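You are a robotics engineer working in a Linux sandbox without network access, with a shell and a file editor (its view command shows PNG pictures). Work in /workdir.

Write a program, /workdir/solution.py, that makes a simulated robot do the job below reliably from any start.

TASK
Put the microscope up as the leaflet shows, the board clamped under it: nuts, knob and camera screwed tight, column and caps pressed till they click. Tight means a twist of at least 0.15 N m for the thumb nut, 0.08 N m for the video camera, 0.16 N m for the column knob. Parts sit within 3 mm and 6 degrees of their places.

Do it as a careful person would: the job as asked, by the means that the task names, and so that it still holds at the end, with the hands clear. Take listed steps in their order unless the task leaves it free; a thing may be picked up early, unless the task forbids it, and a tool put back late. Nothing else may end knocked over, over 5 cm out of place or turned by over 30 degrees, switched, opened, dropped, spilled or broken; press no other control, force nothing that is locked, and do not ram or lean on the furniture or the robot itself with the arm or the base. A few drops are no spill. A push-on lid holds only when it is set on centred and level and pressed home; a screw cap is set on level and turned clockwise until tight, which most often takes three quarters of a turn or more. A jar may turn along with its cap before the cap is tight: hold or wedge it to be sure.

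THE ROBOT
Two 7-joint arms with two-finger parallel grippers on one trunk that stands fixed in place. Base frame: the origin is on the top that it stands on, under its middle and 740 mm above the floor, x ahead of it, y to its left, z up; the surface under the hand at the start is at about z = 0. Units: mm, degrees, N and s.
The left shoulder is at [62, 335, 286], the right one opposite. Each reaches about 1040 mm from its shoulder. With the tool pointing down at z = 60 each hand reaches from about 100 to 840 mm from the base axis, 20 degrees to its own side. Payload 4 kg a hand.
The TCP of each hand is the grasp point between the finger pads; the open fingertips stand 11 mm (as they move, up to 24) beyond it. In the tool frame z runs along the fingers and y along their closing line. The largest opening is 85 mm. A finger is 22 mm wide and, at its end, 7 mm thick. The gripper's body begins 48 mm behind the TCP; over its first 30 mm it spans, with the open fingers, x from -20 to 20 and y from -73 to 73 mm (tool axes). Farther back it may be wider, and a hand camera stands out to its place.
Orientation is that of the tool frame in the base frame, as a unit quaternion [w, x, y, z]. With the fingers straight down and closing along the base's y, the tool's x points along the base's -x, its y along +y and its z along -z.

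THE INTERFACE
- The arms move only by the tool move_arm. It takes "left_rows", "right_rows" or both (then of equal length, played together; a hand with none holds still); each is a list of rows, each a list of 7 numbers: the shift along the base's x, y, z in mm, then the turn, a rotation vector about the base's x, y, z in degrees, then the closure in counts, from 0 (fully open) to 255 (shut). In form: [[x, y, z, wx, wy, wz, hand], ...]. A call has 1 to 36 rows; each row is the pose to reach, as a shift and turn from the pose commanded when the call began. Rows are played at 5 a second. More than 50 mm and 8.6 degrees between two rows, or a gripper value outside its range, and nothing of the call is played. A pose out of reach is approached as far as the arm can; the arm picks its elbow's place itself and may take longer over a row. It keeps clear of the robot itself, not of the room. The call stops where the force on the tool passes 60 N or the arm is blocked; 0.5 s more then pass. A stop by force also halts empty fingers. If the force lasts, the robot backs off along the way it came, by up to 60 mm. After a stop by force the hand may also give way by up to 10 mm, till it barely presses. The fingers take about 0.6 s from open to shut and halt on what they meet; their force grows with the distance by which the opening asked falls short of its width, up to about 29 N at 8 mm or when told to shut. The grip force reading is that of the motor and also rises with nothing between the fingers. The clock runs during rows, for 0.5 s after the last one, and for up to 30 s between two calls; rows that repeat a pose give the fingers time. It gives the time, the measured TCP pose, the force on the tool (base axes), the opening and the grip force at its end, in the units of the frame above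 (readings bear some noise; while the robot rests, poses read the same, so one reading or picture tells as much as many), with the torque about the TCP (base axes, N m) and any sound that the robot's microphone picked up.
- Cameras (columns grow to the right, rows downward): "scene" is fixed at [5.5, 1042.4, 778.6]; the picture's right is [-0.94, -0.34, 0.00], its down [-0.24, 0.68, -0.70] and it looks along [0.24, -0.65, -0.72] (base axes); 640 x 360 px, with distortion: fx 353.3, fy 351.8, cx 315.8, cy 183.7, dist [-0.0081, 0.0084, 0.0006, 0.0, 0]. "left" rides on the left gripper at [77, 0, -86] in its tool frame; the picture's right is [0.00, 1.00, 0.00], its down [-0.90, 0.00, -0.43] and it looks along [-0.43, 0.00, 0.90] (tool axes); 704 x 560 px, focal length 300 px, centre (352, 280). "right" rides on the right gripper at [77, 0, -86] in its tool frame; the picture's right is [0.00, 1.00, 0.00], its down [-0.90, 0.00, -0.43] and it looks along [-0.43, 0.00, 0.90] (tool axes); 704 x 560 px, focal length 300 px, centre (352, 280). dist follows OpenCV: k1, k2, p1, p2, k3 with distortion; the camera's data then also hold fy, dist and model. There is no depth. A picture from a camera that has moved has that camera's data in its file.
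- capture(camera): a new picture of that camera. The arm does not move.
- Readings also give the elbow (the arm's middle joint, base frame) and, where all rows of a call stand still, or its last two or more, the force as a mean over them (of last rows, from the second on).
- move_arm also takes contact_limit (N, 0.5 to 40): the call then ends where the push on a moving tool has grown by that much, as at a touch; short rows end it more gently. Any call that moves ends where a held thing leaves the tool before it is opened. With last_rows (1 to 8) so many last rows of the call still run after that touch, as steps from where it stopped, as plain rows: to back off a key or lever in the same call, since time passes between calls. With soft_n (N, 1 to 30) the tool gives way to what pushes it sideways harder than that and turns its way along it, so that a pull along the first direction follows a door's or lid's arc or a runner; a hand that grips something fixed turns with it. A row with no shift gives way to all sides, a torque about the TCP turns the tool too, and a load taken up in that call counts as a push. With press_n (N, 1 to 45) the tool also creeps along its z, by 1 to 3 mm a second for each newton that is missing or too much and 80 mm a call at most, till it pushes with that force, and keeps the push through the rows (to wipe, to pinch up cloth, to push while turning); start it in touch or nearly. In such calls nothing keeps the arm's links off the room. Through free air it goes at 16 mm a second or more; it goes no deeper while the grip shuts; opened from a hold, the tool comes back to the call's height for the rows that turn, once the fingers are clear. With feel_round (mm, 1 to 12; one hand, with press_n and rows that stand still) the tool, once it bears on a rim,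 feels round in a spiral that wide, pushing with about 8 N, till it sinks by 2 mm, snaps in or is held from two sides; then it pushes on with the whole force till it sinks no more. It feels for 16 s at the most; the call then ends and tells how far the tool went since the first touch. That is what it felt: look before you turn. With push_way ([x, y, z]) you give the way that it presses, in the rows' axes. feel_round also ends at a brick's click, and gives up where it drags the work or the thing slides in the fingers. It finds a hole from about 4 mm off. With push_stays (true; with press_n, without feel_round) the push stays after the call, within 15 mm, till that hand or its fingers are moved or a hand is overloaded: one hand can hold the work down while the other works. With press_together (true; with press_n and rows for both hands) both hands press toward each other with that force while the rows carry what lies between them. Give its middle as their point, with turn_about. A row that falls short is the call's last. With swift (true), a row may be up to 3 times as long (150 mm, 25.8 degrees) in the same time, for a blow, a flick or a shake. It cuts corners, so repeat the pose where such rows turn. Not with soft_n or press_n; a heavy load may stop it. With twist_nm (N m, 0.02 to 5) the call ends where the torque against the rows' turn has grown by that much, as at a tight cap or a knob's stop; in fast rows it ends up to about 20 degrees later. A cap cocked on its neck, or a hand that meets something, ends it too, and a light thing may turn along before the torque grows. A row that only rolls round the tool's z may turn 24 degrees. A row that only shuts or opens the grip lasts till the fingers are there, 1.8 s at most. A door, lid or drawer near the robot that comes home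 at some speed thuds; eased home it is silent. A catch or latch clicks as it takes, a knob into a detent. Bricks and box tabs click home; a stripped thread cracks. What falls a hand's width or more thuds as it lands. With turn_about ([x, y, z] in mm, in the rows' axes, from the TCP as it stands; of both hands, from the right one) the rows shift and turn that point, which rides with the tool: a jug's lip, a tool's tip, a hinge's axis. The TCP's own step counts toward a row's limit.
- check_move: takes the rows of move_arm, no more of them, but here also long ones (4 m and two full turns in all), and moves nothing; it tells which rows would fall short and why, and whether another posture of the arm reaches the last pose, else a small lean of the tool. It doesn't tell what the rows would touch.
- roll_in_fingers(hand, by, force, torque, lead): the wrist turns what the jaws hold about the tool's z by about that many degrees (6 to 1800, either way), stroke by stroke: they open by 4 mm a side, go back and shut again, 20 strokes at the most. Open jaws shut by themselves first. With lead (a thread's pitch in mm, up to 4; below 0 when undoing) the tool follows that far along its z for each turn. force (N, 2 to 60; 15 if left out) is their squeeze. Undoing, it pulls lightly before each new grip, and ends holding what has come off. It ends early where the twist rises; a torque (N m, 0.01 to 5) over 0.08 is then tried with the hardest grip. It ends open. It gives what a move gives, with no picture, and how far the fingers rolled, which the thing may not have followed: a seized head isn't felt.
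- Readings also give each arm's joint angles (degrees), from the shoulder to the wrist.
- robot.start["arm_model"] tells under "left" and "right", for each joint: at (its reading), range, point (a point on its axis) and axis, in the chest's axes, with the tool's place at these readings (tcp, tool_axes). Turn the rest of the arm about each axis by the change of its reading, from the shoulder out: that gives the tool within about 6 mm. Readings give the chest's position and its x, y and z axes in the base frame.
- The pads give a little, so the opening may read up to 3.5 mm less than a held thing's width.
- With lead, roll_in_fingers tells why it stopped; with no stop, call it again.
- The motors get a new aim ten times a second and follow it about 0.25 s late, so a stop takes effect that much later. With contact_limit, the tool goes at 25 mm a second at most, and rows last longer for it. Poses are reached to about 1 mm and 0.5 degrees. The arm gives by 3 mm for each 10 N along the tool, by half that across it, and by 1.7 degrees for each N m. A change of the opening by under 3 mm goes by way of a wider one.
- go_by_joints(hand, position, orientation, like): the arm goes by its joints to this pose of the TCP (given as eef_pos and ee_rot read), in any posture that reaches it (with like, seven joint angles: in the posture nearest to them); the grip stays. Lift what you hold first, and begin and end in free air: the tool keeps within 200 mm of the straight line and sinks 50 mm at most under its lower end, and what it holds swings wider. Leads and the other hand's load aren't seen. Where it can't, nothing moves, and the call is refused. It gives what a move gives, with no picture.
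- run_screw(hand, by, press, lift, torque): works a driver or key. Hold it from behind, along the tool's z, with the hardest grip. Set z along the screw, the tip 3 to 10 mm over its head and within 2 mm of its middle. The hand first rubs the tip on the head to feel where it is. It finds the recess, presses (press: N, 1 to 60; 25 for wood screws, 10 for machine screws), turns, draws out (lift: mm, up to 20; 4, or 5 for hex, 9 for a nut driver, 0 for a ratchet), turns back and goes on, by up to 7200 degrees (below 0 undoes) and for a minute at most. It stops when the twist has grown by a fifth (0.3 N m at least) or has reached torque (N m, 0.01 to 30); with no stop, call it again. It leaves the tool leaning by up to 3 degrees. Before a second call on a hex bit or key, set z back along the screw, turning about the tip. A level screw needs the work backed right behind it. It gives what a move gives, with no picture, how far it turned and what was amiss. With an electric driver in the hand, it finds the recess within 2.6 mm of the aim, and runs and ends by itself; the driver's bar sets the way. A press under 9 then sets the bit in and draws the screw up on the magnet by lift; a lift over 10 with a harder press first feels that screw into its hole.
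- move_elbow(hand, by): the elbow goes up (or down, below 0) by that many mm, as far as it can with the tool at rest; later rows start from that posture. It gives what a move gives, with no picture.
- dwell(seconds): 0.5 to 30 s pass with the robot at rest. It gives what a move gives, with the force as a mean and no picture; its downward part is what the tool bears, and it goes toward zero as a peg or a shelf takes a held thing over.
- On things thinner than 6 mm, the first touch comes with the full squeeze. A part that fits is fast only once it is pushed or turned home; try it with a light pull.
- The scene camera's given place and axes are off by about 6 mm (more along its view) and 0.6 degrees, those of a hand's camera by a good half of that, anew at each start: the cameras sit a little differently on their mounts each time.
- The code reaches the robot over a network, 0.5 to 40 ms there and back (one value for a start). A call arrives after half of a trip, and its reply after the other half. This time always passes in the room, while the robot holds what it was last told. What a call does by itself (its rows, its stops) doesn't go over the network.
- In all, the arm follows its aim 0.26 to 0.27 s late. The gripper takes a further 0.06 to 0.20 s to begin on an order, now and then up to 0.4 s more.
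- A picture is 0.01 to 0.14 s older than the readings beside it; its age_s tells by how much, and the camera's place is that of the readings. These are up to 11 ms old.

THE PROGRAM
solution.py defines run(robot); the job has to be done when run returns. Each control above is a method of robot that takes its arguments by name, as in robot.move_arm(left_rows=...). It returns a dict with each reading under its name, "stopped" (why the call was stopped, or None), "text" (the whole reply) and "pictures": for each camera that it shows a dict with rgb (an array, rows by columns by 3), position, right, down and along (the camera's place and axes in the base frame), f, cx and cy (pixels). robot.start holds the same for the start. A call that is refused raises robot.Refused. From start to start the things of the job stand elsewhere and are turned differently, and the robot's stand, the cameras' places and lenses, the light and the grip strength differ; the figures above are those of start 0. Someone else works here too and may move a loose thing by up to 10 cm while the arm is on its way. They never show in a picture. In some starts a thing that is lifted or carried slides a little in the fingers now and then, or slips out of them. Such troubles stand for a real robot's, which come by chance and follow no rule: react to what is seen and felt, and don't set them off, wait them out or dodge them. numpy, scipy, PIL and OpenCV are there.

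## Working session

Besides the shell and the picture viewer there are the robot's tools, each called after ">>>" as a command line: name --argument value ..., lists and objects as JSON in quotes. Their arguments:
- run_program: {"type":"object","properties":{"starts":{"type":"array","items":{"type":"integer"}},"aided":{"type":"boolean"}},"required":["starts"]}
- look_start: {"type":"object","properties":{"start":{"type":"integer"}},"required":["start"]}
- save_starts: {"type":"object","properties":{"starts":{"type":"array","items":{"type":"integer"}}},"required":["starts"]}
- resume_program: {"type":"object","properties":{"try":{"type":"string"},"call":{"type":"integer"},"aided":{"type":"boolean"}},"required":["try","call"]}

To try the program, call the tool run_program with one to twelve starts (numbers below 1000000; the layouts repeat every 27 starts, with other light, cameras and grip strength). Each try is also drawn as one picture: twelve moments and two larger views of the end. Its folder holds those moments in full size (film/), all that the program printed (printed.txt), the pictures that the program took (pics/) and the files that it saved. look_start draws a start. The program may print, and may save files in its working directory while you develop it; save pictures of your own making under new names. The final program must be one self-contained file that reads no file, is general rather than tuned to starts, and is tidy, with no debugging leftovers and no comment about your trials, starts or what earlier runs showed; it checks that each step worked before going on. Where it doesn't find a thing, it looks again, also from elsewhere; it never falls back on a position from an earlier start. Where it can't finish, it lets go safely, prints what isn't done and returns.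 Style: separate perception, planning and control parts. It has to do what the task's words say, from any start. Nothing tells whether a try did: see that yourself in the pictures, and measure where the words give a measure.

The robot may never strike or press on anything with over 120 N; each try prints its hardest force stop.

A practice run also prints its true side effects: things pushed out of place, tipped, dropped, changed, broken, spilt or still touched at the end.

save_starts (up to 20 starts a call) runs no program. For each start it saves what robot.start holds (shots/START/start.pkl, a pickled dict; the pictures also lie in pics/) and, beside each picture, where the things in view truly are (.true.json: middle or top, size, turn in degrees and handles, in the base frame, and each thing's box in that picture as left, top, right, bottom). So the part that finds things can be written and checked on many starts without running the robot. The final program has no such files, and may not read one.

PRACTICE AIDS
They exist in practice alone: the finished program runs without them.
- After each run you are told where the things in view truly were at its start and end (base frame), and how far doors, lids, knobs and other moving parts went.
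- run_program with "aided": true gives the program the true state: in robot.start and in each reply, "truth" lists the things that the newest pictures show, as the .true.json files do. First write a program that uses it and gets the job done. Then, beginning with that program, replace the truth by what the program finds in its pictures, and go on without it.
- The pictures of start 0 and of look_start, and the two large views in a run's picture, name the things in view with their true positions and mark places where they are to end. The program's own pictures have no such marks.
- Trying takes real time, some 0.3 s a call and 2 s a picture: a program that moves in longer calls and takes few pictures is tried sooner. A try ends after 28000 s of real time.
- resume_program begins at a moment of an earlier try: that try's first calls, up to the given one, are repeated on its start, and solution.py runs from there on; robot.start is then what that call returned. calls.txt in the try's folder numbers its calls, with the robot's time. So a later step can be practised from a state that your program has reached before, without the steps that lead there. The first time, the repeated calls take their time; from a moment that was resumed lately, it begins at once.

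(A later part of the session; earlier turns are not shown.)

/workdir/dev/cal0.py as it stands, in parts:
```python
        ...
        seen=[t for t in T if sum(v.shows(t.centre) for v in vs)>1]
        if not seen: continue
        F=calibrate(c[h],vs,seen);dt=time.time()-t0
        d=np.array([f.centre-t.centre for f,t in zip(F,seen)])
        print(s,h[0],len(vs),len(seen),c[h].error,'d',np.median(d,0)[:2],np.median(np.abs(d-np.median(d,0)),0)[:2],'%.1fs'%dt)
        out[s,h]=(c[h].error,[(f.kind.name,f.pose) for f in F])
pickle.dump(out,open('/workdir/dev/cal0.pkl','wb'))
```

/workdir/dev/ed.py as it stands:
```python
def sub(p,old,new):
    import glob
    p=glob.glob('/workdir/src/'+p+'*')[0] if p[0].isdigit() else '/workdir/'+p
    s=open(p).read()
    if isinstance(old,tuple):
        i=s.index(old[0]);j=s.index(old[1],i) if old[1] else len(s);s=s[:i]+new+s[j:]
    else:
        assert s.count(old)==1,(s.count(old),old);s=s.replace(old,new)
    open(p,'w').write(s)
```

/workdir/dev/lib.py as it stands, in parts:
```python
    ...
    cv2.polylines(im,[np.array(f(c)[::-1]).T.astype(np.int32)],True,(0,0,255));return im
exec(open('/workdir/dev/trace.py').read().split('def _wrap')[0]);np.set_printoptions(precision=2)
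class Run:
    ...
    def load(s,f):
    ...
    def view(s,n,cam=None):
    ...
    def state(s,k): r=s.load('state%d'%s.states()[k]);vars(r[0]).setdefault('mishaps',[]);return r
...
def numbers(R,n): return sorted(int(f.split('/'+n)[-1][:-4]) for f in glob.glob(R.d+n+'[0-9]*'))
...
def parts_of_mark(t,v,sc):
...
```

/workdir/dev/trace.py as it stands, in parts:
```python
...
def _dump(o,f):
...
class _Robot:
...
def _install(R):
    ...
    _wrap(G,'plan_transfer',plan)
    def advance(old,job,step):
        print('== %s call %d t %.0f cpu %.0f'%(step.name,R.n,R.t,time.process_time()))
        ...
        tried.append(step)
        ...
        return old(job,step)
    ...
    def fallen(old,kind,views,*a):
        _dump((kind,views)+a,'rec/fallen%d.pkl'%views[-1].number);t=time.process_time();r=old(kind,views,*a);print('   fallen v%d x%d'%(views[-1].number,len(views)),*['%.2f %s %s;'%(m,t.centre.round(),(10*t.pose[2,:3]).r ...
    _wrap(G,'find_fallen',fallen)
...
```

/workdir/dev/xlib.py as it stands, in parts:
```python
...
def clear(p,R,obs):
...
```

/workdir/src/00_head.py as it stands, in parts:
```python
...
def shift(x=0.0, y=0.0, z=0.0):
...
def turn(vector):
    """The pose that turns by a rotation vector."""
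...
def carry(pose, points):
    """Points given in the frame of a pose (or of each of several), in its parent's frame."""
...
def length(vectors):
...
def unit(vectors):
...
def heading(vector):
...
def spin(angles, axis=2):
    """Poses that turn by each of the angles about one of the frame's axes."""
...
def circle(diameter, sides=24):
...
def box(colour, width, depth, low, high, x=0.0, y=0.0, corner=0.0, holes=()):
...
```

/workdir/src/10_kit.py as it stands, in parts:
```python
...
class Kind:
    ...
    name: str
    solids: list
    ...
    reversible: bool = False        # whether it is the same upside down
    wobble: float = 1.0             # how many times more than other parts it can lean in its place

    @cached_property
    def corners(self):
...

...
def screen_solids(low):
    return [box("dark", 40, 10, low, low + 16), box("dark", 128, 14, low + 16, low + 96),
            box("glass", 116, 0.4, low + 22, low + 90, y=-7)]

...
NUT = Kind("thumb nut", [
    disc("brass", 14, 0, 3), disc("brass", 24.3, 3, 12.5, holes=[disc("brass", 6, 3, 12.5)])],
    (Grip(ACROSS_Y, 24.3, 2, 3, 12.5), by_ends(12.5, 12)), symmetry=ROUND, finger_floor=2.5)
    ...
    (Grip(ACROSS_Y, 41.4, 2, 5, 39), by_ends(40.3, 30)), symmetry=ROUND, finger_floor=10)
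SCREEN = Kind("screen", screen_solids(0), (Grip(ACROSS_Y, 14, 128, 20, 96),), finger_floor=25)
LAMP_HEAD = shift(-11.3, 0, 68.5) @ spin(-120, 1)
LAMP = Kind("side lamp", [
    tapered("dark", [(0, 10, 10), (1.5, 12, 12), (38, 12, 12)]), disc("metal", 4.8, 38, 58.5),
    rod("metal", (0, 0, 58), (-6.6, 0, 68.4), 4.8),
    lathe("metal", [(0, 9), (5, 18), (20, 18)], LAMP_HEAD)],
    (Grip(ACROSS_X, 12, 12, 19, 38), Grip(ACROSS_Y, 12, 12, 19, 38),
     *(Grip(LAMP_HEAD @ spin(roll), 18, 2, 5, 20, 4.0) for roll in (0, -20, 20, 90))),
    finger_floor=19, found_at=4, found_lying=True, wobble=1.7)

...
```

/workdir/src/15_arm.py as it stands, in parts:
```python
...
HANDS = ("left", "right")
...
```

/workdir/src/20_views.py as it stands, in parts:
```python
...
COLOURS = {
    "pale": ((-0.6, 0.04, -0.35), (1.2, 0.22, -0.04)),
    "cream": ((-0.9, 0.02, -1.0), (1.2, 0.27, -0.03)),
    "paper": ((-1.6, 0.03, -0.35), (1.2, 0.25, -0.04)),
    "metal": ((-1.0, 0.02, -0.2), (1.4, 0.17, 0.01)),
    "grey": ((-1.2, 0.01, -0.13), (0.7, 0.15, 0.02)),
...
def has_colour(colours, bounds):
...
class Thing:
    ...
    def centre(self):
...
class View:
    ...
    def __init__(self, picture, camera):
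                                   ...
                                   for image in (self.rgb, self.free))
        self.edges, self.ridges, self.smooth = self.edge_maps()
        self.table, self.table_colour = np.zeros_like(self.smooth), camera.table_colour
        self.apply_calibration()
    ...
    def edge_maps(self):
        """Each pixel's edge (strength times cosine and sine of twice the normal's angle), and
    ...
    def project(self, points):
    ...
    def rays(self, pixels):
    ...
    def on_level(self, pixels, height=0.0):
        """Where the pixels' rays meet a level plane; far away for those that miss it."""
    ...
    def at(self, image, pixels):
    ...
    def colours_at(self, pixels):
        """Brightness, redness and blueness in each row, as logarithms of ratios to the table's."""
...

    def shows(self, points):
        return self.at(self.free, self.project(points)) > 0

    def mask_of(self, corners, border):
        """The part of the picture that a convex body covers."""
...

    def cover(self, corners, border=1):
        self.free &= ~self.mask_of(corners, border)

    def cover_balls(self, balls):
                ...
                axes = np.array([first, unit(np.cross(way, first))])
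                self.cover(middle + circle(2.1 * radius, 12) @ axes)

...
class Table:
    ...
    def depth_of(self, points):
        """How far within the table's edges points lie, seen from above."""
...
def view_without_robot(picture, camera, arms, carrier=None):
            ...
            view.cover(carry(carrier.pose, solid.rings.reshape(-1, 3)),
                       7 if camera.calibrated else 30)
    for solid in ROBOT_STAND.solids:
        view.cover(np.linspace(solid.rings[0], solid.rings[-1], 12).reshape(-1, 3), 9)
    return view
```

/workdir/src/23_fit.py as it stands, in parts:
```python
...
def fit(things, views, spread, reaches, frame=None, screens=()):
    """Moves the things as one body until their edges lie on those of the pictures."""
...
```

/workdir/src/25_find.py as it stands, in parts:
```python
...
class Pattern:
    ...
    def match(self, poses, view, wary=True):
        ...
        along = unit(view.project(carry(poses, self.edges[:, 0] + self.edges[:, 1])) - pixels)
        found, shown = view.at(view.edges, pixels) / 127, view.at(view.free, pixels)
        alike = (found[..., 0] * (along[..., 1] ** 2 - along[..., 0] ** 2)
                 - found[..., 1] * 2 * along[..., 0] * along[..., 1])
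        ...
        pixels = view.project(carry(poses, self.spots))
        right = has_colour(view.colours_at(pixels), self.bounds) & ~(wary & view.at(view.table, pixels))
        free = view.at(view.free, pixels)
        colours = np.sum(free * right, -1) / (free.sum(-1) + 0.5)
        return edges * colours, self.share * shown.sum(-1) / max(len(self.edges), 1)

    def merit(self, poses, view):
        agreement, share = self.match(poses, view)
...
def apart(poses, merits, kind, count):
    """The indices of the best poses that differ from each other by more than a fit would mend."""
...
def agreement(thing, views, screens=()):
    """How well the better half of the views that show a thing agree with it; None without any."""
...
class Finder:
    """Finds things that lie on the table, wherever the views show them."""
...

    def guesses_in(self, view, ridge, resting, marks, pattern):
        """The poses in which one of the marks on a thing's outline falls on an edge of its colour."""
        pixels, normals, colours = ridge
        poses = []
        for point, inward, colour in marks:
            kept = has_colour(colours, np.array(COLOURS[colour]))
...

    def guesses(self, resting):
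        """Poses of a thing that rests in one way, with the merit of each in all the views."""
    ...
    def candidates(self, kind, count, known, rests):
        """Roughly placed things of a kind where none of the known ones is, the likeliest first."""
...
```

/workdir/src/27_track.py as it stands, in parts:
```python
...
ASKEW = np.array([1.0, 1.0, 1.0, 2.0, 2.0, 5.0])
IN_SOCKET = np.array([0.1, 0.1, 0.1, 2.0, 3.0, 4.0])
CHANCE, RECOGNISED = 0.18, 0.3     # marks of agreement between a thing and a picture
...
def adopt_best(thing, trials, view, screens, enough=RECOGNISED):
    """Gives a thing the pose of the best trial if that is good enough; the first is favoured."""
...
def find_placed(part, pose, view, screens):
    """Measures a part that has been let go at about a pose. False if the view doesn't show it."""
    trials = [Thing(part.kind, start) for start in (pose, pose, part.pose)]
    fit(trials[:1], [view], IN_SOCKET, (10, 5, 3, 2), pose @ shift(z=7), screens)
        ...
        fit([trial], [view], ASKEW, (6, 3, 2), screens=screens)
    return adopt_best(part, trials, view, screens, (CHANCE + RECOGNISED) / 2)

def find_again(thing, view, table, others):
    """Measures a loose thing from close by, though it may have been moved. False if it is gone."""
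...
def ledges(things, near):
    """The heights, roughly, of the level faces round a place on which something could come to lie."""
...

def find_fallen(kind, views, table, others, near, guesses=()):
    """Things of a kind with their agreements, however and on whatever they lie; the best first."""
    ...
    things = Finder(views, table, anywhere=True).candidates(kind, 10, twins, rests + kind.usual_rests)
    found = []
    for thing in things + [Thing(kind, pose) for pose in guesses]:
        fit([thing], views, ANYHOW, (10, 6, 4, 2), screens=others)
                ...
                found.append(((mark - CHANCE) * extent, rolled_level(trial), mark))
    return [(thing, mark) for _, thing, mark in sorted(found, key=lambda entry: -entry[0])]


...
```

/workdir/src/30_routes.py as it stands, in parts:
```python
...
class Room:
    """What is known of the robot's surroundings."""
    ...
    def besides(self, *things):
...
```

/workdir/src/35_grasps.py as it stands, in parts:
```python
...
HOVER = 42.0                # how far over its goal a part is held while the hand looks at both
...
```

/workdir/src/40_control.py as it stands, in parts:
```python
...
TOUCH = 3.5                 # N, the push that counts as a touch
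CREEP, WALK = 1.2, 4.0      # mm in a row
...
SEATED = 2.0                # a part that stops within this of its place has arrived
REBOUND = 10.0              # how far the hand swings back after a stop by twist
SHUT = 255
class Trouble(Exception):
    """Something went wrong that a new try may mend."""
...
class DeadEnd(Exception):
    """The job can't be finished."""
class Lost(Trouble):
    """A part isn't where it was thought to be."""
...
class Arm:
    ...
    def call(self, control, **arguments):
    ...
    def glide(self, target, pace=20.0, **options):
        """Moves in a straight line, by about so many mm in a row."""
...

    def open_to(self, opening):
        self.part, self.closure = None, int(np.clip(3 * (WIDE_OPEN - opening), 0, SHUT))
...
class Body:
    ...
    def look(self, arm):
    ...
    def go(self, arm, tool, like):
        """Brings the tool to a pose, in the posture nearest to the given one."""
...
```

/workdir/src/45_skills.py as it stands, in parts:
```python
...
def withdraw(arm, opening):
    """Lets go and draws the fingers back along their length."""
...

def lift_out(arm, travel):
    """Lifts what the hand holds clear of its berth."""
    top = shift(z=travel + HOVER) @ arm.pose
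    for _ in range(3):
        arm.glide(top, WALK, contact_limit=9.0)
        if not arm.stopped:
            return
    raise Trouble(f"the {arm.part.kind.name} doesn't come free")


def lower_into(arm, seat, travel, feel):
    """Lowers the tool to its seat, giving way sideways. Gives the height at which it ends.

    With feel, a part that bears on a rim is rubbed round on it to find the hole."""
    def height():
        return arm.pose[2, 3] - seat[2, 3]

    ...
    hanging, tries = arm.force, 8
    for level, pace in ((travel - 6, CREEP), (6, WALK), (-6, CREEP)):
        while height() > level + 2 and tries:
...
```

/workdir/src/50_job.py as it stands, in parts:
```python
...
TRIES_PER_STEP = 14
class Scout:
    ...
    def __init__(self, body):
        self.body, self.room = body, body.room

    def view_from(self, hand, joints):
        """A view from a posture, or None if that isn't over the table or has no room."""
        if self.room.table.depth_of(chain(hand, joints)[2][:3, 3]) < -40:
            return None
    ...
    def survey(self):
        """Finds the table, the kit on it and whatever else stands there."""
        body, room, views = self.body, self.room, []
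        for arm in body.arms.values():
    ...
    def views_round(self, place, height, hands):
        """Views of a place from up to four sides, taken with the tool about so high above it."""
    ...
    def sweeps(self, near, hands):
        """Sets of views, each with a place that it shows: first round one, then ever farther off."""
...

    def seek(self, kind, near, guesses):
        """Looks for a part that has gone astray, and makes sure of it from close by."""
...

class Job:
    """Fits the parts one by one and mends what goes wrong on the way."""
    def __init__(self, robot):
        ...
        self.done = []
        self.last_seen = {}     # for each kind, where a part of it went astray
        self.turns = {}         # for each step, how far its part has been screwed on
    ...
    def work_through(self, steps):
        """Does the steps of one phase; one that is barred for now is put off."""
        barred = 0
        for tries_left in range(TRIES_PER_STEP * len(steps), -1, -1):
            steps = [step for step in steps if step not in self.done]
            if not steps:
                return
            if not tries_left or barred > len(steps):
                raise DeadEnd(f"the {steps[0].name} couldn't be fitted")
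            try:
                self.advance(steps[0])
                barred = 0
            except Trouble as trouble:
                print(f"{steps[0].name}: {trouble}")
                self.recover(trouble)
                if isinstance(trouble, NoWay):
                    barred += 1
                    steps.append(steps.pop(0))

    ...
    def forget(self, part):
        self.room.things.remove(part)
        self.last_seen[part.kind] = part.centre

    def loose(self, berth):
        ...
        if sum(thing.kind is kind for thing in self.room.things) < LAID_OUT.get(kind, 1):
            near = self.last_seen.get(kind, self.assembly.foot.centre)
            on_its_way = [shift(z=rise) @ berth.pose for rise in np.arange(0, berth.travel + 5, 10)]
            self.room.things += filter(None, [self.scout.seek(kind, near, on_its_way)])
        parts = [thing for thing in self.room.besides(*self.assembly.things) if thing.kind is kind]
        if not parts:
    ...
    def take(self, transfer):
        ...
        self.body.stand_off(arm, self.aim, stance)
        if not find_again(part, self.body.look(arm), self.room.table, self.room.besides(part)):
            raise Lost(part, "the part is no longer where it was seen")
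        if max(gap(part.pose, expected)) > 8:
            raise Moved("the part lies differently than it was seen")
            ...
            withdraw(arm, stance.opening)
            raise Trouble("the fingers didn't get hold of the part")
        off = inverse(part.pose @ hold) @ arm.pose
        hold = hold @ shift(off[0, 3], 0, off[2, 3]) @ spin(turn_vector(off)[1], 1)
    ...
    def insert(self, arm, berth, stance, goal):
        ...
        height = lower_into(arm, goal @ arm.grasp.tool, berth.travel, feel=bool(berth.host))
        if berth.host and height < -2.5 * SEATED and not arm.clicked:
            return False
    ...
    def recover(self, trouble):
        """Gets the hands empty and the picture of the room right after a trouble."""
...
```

```bash
cd /workdir && cp -r src /tmp/src_before35 && cat > /tmp/e.py <<'E'
exec(open('dev/ed.py').read())
sub('10','box("dark", 128, 14, low + 16, low + 96),\n            box("glass", 116, 0.4, low + 22, low + 90, y=-7)]','box("dark", 128, 13, low + 16, low + 96),\n            box("glass", 116, 0.4, low + 22, low + 90, y=-6.5)]')
sub('10','128, 20, 96),), finger_floor=25)','128, 20, 96),), finger_floor=25,\n              weight=1.5)')
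sub('10','found_lying=True, wobble=1.7)','found_lying=True, wobble=1.7, weight=0.3)')
sub('10','''it can lean in its place
''','''it can lean in its place
    weight: float = 2.0             # N, at the most
''')
# depth-aware masks
sub('20','''        self.edges, self.ridges, self.smooth = self.edge_maps()
''','''        self.sight = self.free * np.uint16(9000)    # how far each pixel sees, for all the robot
        self.edges, self.ridges, self.smooth = self.edge_maps()
''')
sub('20','''    def shows(self, points):
        return self.at(self.free, self.project(points)) > 0
''','''    def agrees(self, pixels, bounds):
        """Which pixels have a colour within their bounds; glare passes for any bright colour."""
        glare = (self.at(self.rgb, pixels).max(-1) > 250) & (bounds[..., 1, 0] > 0.6)
        return glare | has_colour(self.colours_at(pixels), bounds)

    def shows(self, points):
        return self.at(self.sight, self.project(points)) > length(points - self.eye)
''')
sub('20','''    def cover(self, corners, border=1):
        self.free &= ~self.mask_of(corners, border)
''','''    def cover(self, corners, border, distance):
        """Notes that a convex part of the robot stands at a distance."""
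        covered = self.mask_of(corners, border) > 0
        self.free[covered] = 0
        self.sight[covered] = np.minimum(self.sight[covered], max(0, int(distance)))
''')
sub('20','self.cover(middle + circle(2.1 * radius, 12) @ axes)','self.cover(middle + circle(2.1 * radius, 12) @ axes, 1, length(way) - radius)')
sub('20','7 if camera.calibrated else 30)','7 if camera.calibrated else 30, 0)')
sub('20','''        view.cover(np.linspace(solid.rings[0], solid.rings[-1], 12).reshape(-1, 3), 9)
''','''        rings = np.linspace(solid.rings[0], solid.rings[-1], int(solid.half[2] / 30) + 2)
        for corners in np.hstack([rings[:-1], rings[1:]]):
            view.cover(corners, 9, length(corners - view.eye).min())
''')
sub('25','''        found, shown = view.at(view.edges, pixels) / 127, view.at(view.free, pixels)
''','''        distance = length(poses[..., :3, 3] - view.eye)[..., None]
        found, shown = view.at(view.edges, pixels) / 127, view.at(view.sight, pixels) > distance
''')
sub('25','''        right = has_colour(view.colours_at(pixels), self.bounds) & ~(wary & view.at(view.table, pixels))
        free = view.at(view.free, pixels)
''','''        right = view.agrees(pixels, self.bounds) & ~(wary & view.at(view.table, pixels))
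        free = view.at(view.sight, pixels) > distance
''')
sub('25',('        poses = []\n        for point, inward','    def guesses(self'),'''        guesses, merits = [], []
        for point, inward, colour in marks:
            kept = has_colour(colours, np.array(COLOURS[colour]))
            places = view.on_level(pixels[kept], point[2])
            along = view.on_level(pixels[kept] + normals[kept, ::-1] * (1, -1), point[2]) - places
            kept = (length(places - view.eye) < 2 * view.eye[2]) & (self.table.depth_of(places) > -30)
            poses = spin(heading(along[kept]) - 90 - heading(inward))
            poses[:, :3, 3] = places[kept]
            guesses.append(pattern.sifted(poses @ (shift(*-point) @ resting.pose), view))
            merits.append(pattern.merit(guesses[-1], view))
        poses = np.concatenate(guesses)
        return poses[apart(poses, np.concatenate(merits), resting.kind, 5)]

''')
sub('25','''    def merit(self, poses, view):''','''    def sifted(self, poses, view):
        """Those poses in which a few of the spots mostly have their colour."""
        for spots in (slice(0, None, 9), slice(4, None, 5)):
            pixels = view.project(carry(poses, self.spots[spots]))
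            right = view.agrees(pixels, self.bounds[spots]) & ~view.at(view.table, pixels)
            free = view.at(view.free, pixels)
            poses = poses[np.sum(right * free, 1) > 0.6 * free.sum(1)]
        return poses

    def merit(self, poses, view):''')
sub('27',('    trials = [Thing(part.kind, start) for start in (pose, pose, part.pose)]','    return adopt_best(part'),'''    pivot = pose @ shift(z=7)
    sagged = pivot @ turn(np.clip(np.cross(Z, part.kind.centre), -3, 3)) @ shift(z=-7)
    trials = [Thing(part.kind, start) for start in (pose, sagged, pose, part.pose)]
    for trial in trials[:2]:
        fit([trial], [view], IN_SOCKET, (10, 5, 3, 2), pivot, screens)
    for trial in trials[2:]:
        fit([trial], [view], ASKEW, (6, 3, 2), screens=screens)
    trials[:2] = [max(trials[:2], key=lambda trial: mark_in([trial], view, screens))]
''')
E
python /tmp/e.py; cat > /tmp/t.py <<'E'
exec(open('dev/lib.py').read())
import re
M=[];_m=mark_in
def mark_in(*a): M.append(_m(*a));return M[-1]
for r,f in (('034_start240','again46'),('034_start229','again90'),('034_start239','again84'),('034_start223','held129'),('034_start223','sits131')):
    a=Run(r).load(f);M.clear();t0=time.time();ok={'a':find_again,'h':find_held,'s':find_placed}[f[0]](*a);v=a[2] if f[0]=='s' else a[1]
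    print(r,f,ok,np.round(M,2),parts_of_mark(a[0],v,()))
pres=[];ab=[]
for f in sorted(glob.glob('runs/03[0-4]*/log.txt')):
    R=Run(f.split('/')[1])
    for n in re.findall(r'sits v(\d+) side lamp',open(f).read()):
        a=R.load('sits'+n);M.clear();find_placed(*a);pres.append(max(M))
        for d in ((0,30),(0,-30),(30,0)):
            p=a[1]@shift(*d);M.clear();find_placed(Thing(LAMP,p),p,*a[2:]);ab.append(max(M))
print(np.sort(pres),np.sort(ab)[::-1][:20],len(ab))
E
python /tmp/t.py
```

```text
034_start240 again46 True [0.79] ('mark 0.79 share 1.00 colours 0.19 n 139', {-1.3: (139, 0.19, [0.99, 0.06, -0.2])})
034_start229 again90 True [0.15 0.42 0.42 0.19 0.19] ('mark 0.43 share 1.00 colours 0.97 n 150', {-2.5: (18, 0.72, [-0.94, 0.12, -0.11]), -1.0: (132, 1.0, [-0.03, 0.1, -0.09])})
034_start239 again84 True [0.23 0.42 0.42 0.23 0.23] ('mark 0.45 share 1.00 colours 0.92 n 113', {-2.5: (8, 0.12, [-0.61, 0.14, -0.12]), -1.0: (105, 0.98, [-0.02, 0.12, -0.11])})
034_start223 held129 True [0.62 0.62 0.6  0.59] ('mark 0.62 share 0.45 colours 0.57 n 150', {-2.5: (45, 1.0, [-1.43, 0.08, -0.04]), -1.0: (105, 0.39, [-1.21, 0.1, -0.08])})
034_start223 sits131 True [0.43 0.55 0.55 0.43 0.45] ('mark 0.40 share 0.83 colours 0.87 n 150', {-2.5: (46, 0.61, [-0.96, 0.12, -0.12]), -1.0: (104, 0.99, [-0.23, 0.09, -0.08])})
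[0.3  0.36 0.41 0.42 0.42 0.43 0.49 0.5  0.5  0.5  0.5  0.51 0.52 0.52 0.53 0.54 0.54 0.54 0.55 0.55 0.55 0.55 0.56 0.56 0.56 0.56 0.57 0.58 0.58 0.58 0.59 0.6  0.6  0.61 0.61 0.62 0.63 0.64 0.65
 0.65 0.66] [0.35 0.27 0.24 0.22 0.21 0.2  0.2  0.19 0.19 0.18 0.18 0.18 0.16 0.15 0.14 0.14 0.14 0.14 0.14 0.13] 123
```

```bash
cd /workdir && cat > /tmp/e.py <<'E'
exec(open('dev/ed.py').read())
sub('45',('def lift_out','def lower_into'),'''def lift_out(arm, travel):
    """Lifts what the hand holds clear of its berth.

    If it sticks there or takes the berth along, it is put back and let go."""
    start, kind = arm.pose, arm.part.kind
    for _ in range(3):
        arm.glide(shift(z=travel + HOVER) @ start, WALK, contact_limit=9.0)
        if not arm.stopped:
            break
    if arm.stopped or travel > 8 and arm.weigh() > kind.weight + 0.8:
        arm.glide(start, WALK, contact_limit=2 * TOUCH)
        withdraw(arm, arm.opening + 10)
        raise Trouble(f"the {kind.name} doesn't come free")


''')
sub('45','(-6, CREEP)):','(-MISSED - 3, CREEP)):')
sub('40','''REBOUND =''','''MISSED = 10.0               # one that sinks this far below its place has gone past it
REBOUND =''')
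sub('40','''    def open_to(self, opening):''','''    def weigh(self):
        self.call(self.robot.dwell, seconds=3.0)
        return -self.force[2]

    def open_to(self, opening):''')
sub('50','height < -2.5 * SEATED','height < -MISSED')
sub('50','''        self.body, self.room = body, body.room

    def view_from''','''        self.body, self.room = body, body.room
        self.views = []         # those of the survey
        self.finds = []         # where parts were found that no hand has got hold of since

    def view_from''')
sub('50','self.body, self.room, []','self.body, self.room, self.views')
sub('50',('    def seek(self, kind','class Job'),'''    def sightings(self, kind, near, guesses, hands):
        """Whatever looks like a part that has gone astray, with the views that show it.

        What stood there already at the survey comes last."""
        old = []
        for views, place in self.sweeps(near, hands):
            for thing, mark in find_fallen(kind, views, self.room, place, guesses):
                aside = length((thing.centre - near)[:2]) > 30
                if aside and (agreement(thing, self.views) or 0.0) > mark / 2:
                    old.append((mark, thing, views))
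                else:
                    yield thing, views
        yield from (entry[1:] for entry in sorted(old, key=lambda entry: -entry[0])[:8])

    def seek(self, kind, near, guesses):
        """Looks for a part that has gone astray, and makes sure of it from close by."""
        hands = [hand for hand in HANDS if self.body.cameras[hand].calibrated] or HANDS
        checked = []
        for rough, views in self.sightings(kind, near, guesses, hands):
            place = rough.centre
            if sum(length(place - spot) < 40 for spot in 2 * checked + self.finds) > 1:
                continue
            checked.append(place)
            views = self.views_round(place, 90 + kind.radius, hands) or views
            for thing, mark in find_fallen(kind, views, self.room, place, [rough.pose], 50.0)[:1]:
                if mark > RECOGNISED:
                    self.finds.append(thing.centre)
                    return thing
        return None


''')
sub('27',('def find_fallen','    found = []\n    for thing in things'),'''def find_fallen(kind, views, room, near, guesses, within=np.inf):
    """Things of a kind with their agreements, however and on whatever they lie; the best first."""
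    if not views:
        return []
    others, finder = room.things, Finder(views, room.table, anywhere=True)
    rests = [shift(z=height) @ rest for rest in kind.rests for height in ledges(others, near)]
    twins = [other for other in others if other.kind is kind]
    finder.keep_to(near, within + kind.radius)
    things = finder.candidates(kind, 10, twins, rests + kind.usual_rests)
''')
sub('27','key=lambda entry: -entry[0])]','key=lambda entry: -entry[0])\n            if mark > CHANCE and length(thing.centre - near) < within]')
sub('25','''    def guesses_in(self''','''    def keep_to(self, place, reach):
        """Leaves out the edges whose rays pass farther than that from a place."""
        for k, (view, ridge) in enumerate(zip(self.views, self.ridges)):
            kept = length(np.cross(unit(view.rays(ridge[0])), place - view.eye)) < reach
            self.ridges[k] = [part[kept] for part in ridge]

    def guesses_in(self''')
sub('50',('        barred = 0\n        for tries','    def advance'),'''        for tries_left in range(TRIES_PER_STEP * len(steps), -1, -1):
            steps = [step for step in steps if step not in self.done]
            if not steps:
                return
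            if not tries_left:
                raise DeadEnd(f"the {steps[0].name} couldn't be fitted")
            try:
                self.advance(steps[0])
            except Trouble as trouble:
                print(f"{steps[0].name}: {trouble}")
                self.recover(trouble)
                if isinstance(trouble, NoWay):
                    steps.append(steps.pop(0))

''')
sub('50','''        if not find_again(part, self.body.look(arm), self.room.table, self.room.besides(part)):
            raise Lost(part, "the part is no longer where it was seen")
''','''        seen = find_again(part, self.body.look(arm), self.room.table, self.room.besides(part))
''')
sub('50','''            raise Trouble("the fingers didn't get hold of the part")
''','''            if not seen:
                raise Lost(part, "the part is neither to be seen nor to be felt where it was")
            raise Trouble("the fingers didn't get hold of the part")
        self.scout.finds.clear()
''')
sub('50','self.last_seen[part.kind] = part.centre','self.last_seen[part.kind] = part')
sub('50','# for each kind, where a part of it went astray','# for each kind, the part that went astray as it was last known')
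sub('50',('            near = self.last_seen.get','        parts = [thing for'),'''            last = self.last_seen.get(kind, Thing(kind, berth.pose))
            on_its_way = [shift(z=rise) @ berth.pose for rise in np.arange(0, berth.travel + 5, 10)]
            self.room.things += filter(None, [self.scout.seek(kind, last.centre, [last.pose, *on_its_way])])
''')
sub('dev/trace.py',"        _dump((kind,views)+a","        if not views: return []\n        _dump((kind,views)+a")
E
python /tmp/e.py; cat > /tmp/t.py <<'E'
exec(open('dev/lib.py').read())
import re,resource
for r in sys.argv[1:]:
    R=Run('034_start'+r);first=min(numbers(R,'again'));cams=R.state(0)[4];S=[R.view(n,cams) for n in range(4,first)]
    for n in numbers(R,'fallen')[:7]:
        kind,views,table,others,near,guesses=R.load('fallen%d'%n);t0=time.process_time()
        F=find_fallen(kind,views,Room(table,others),near,guesses,50. if len(guesses)==1 and kind is not NUT else np.inf)
        print(r,n,kind.name,len(guesses),*['%.2f/%.2f %s;'%(m,agreement(t,S) or 0,t.centre.round().astype(int).tolist()) for t,m in F[:3]],'%.0fs'%(time.process_time()-t0),resource.getrusage(0).ru_maxrss//1024,flush=True)
E
(python /tmp/t.py 223 230 242 > /tmp/o1 2>&1 & python /tmp/t.py 229 239 233 > /tmp/o2 2>&1; wait); cat /tmp/o1 /tmp/o2
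```

```text
223 58 stage plate 4 0.72/0.00 [400, -769, 58]; 0.72/0.00 [400, -769, 58]; 0.66/0.00 [400, -769, 57]; 5s 237
223 62 stage plate 1 0.72/0.00 [399, -769, 58]; 0.72/0.00 [399, -769, 58]; 0.64/0.00 [399, -769, 57]; 4s 258
223 135 side lamp 3 0.39/0.17 [545, 164, 82]; 0.34/0.17 [545, 165, 77]; 0.31/0.12 [233, 21, 52]; 40s 258
223 139 side lamp 1 3s 260
223 143 side lamp 1 0.33/0.12 [233, 21, 52]; 10s 262
223 148 side lamp 3 0.34/0.12 [232, 22, 51]; 0.32/0.15 [519, -734, 22]; 0.28/0.07 [538, -453, 101]; 19s 262
223 152 side lamp 1 0.33/0.12 [232, 21, 52]; 10s 264
230 76 screen bracket 4 0.51/0.00 [-39, 217, 163]; 0.49/0.00 [-38, 215, 163]; 0.56/0.00 [-28, 212, 182]; 23s 347
230 80 screen bracket 1 2s 347
230 85 screen bracket 4 0.76/0.00 [-148, 671, 14]; 0.76/0.00 [-150, 673, 14]; 0.74/0.00 [-147, 671, 14]; 3s 347
230 89 screen bracket 1 0s 347
230 93 screen bracket 4 0.73/0.05 [296, 10, 10]; 0.73/0.05 [296, 10, 10]; 0.65/0.05 [299, 11, 10]; 3s 347
230 97 screen bracket 1 0.81/0.05 [296, 9, 10]; 0.81/0.05 [296, 9, 10]; 0.73/0.05 [296, 9, 9]; 8s 347
242 33 stage plate 4 0.58/0.04 [180, 257, 11]; 0.58/0.04 [180, 257, 11]; 0.50/0.03 [180, 258, 18]; 7s 362
242 37 stage plate 1 0.55/0.04 [180, 257, 10]; 0.55/0.04 [180, 257, 10]; 0.55/0.04 [180, 257, 10]; 6s 362
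242 82 column spacer 6 0.79/0.00 [417, 316, 12]; 0.63/0.00 [418, 316, 10]; 0.60/0.00 [415, 318, 14]; 2s 362
242 86 column spacer 1 0.86/0.00 [417, 315, 12]; 0.86/0.00 [417, 315, 12]; 0.74/0.00 [417, 315, 10]; 1s 362
229 94 side lamp 3 0.36/0.00 [227, 300, 14]; 21s 215
229 98 side lamp 1 2s 236
229 102 side lamp 3 0.35/0.00 [-67, -846, 114]; 0.31/0.00 [-51, -823, 111]; 0.35/0.00 [-101, -883, 114]; 18s 240
229 106 side lamp 1 0s 240
229 111 side lamp 3 0.43/0.00 [-166, -1044, 14]; 0.40/0.00 [-156, -1039, 17]; 0.36/0.01 [-167, -1037, 8]; 7s 240
229 115 side lamp 1 0s 240
229 119 side lamp 3 0.52/0.00 [151, 180, 14]; 0.44/0.00 [150, 183, 13]; 0.35/0.00 [138, 198, 8]; 7s 240
239 88 side lamp 3 0.22/0.10 [493, -335, 11]; 0.19/0.10 [490, -337, 75]; 43s 317
239 92 side lamp 1 0.24/0.25 [483, -375, 18]; 0.24/0.24 [481, -373, 11]; 0.20/0.25 [480, -372, 14]; 3s 317
239 96 side lamp 1 3s 317
239 112 side lamp 3 0.58/0.22 [286, -73, 14]; 0.29/0.28 [483, -380, 18]; 0.25/0.23 [500, -493, 11]; 6s 317
239 116 side lamp 1 0.19/0.23 [287, -49, 12]; 3s 317
239 121 side lamp 3 0.31/0.26 [209, -364, 8]; 0.28/0.23 [328, -74, 14]; 0.25/0.26 [209, -365, 6]; 7s 317
239 125 side lamp 1 0.24/0.27 [214, -364, 8]; 0.23/0.27 [209, -365, 8]; 0.20/0.23 [205, -367, 8]; 2s 317
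233 27 stage plate 4 0.56/0.00 [383, -56, 18]; 0.55/0.00 [383, -56, 18]; 0.48/0.01 [383, -56, 22]; 7s 326
233 31 stage plate 1 0.60/0.00 [383, -56, 18]; 0.60/0.00 [383, -56, 18]; 0.60/0.00 [383, -56, 18]; 6s 326
233 116 column 3 0.69/0.00 [568, 185, 16]; 0.51/0.00 [569, 185, 13]; 0.58/0.41 [525, -233, 16]; 25s 328
233 120 column 1 0.78/0.00 [567, 184, 16]; 0.78/0.00 [567, 184, 16]; 0.78/0.00 [567, 184, 16]; 2s 328
```

```bash
cd /workdir && python - <<'E'
exec(open('dev/ed.py').read())
sub('50','> mark / 2:','> mark / 3:')
E
TMAX=3600 ./mk; rm -rf runs/015* runs/016*; df -h /workdir | tail -1
```

```text
/dev/vda        252G  5.0G   77G   7% /
```

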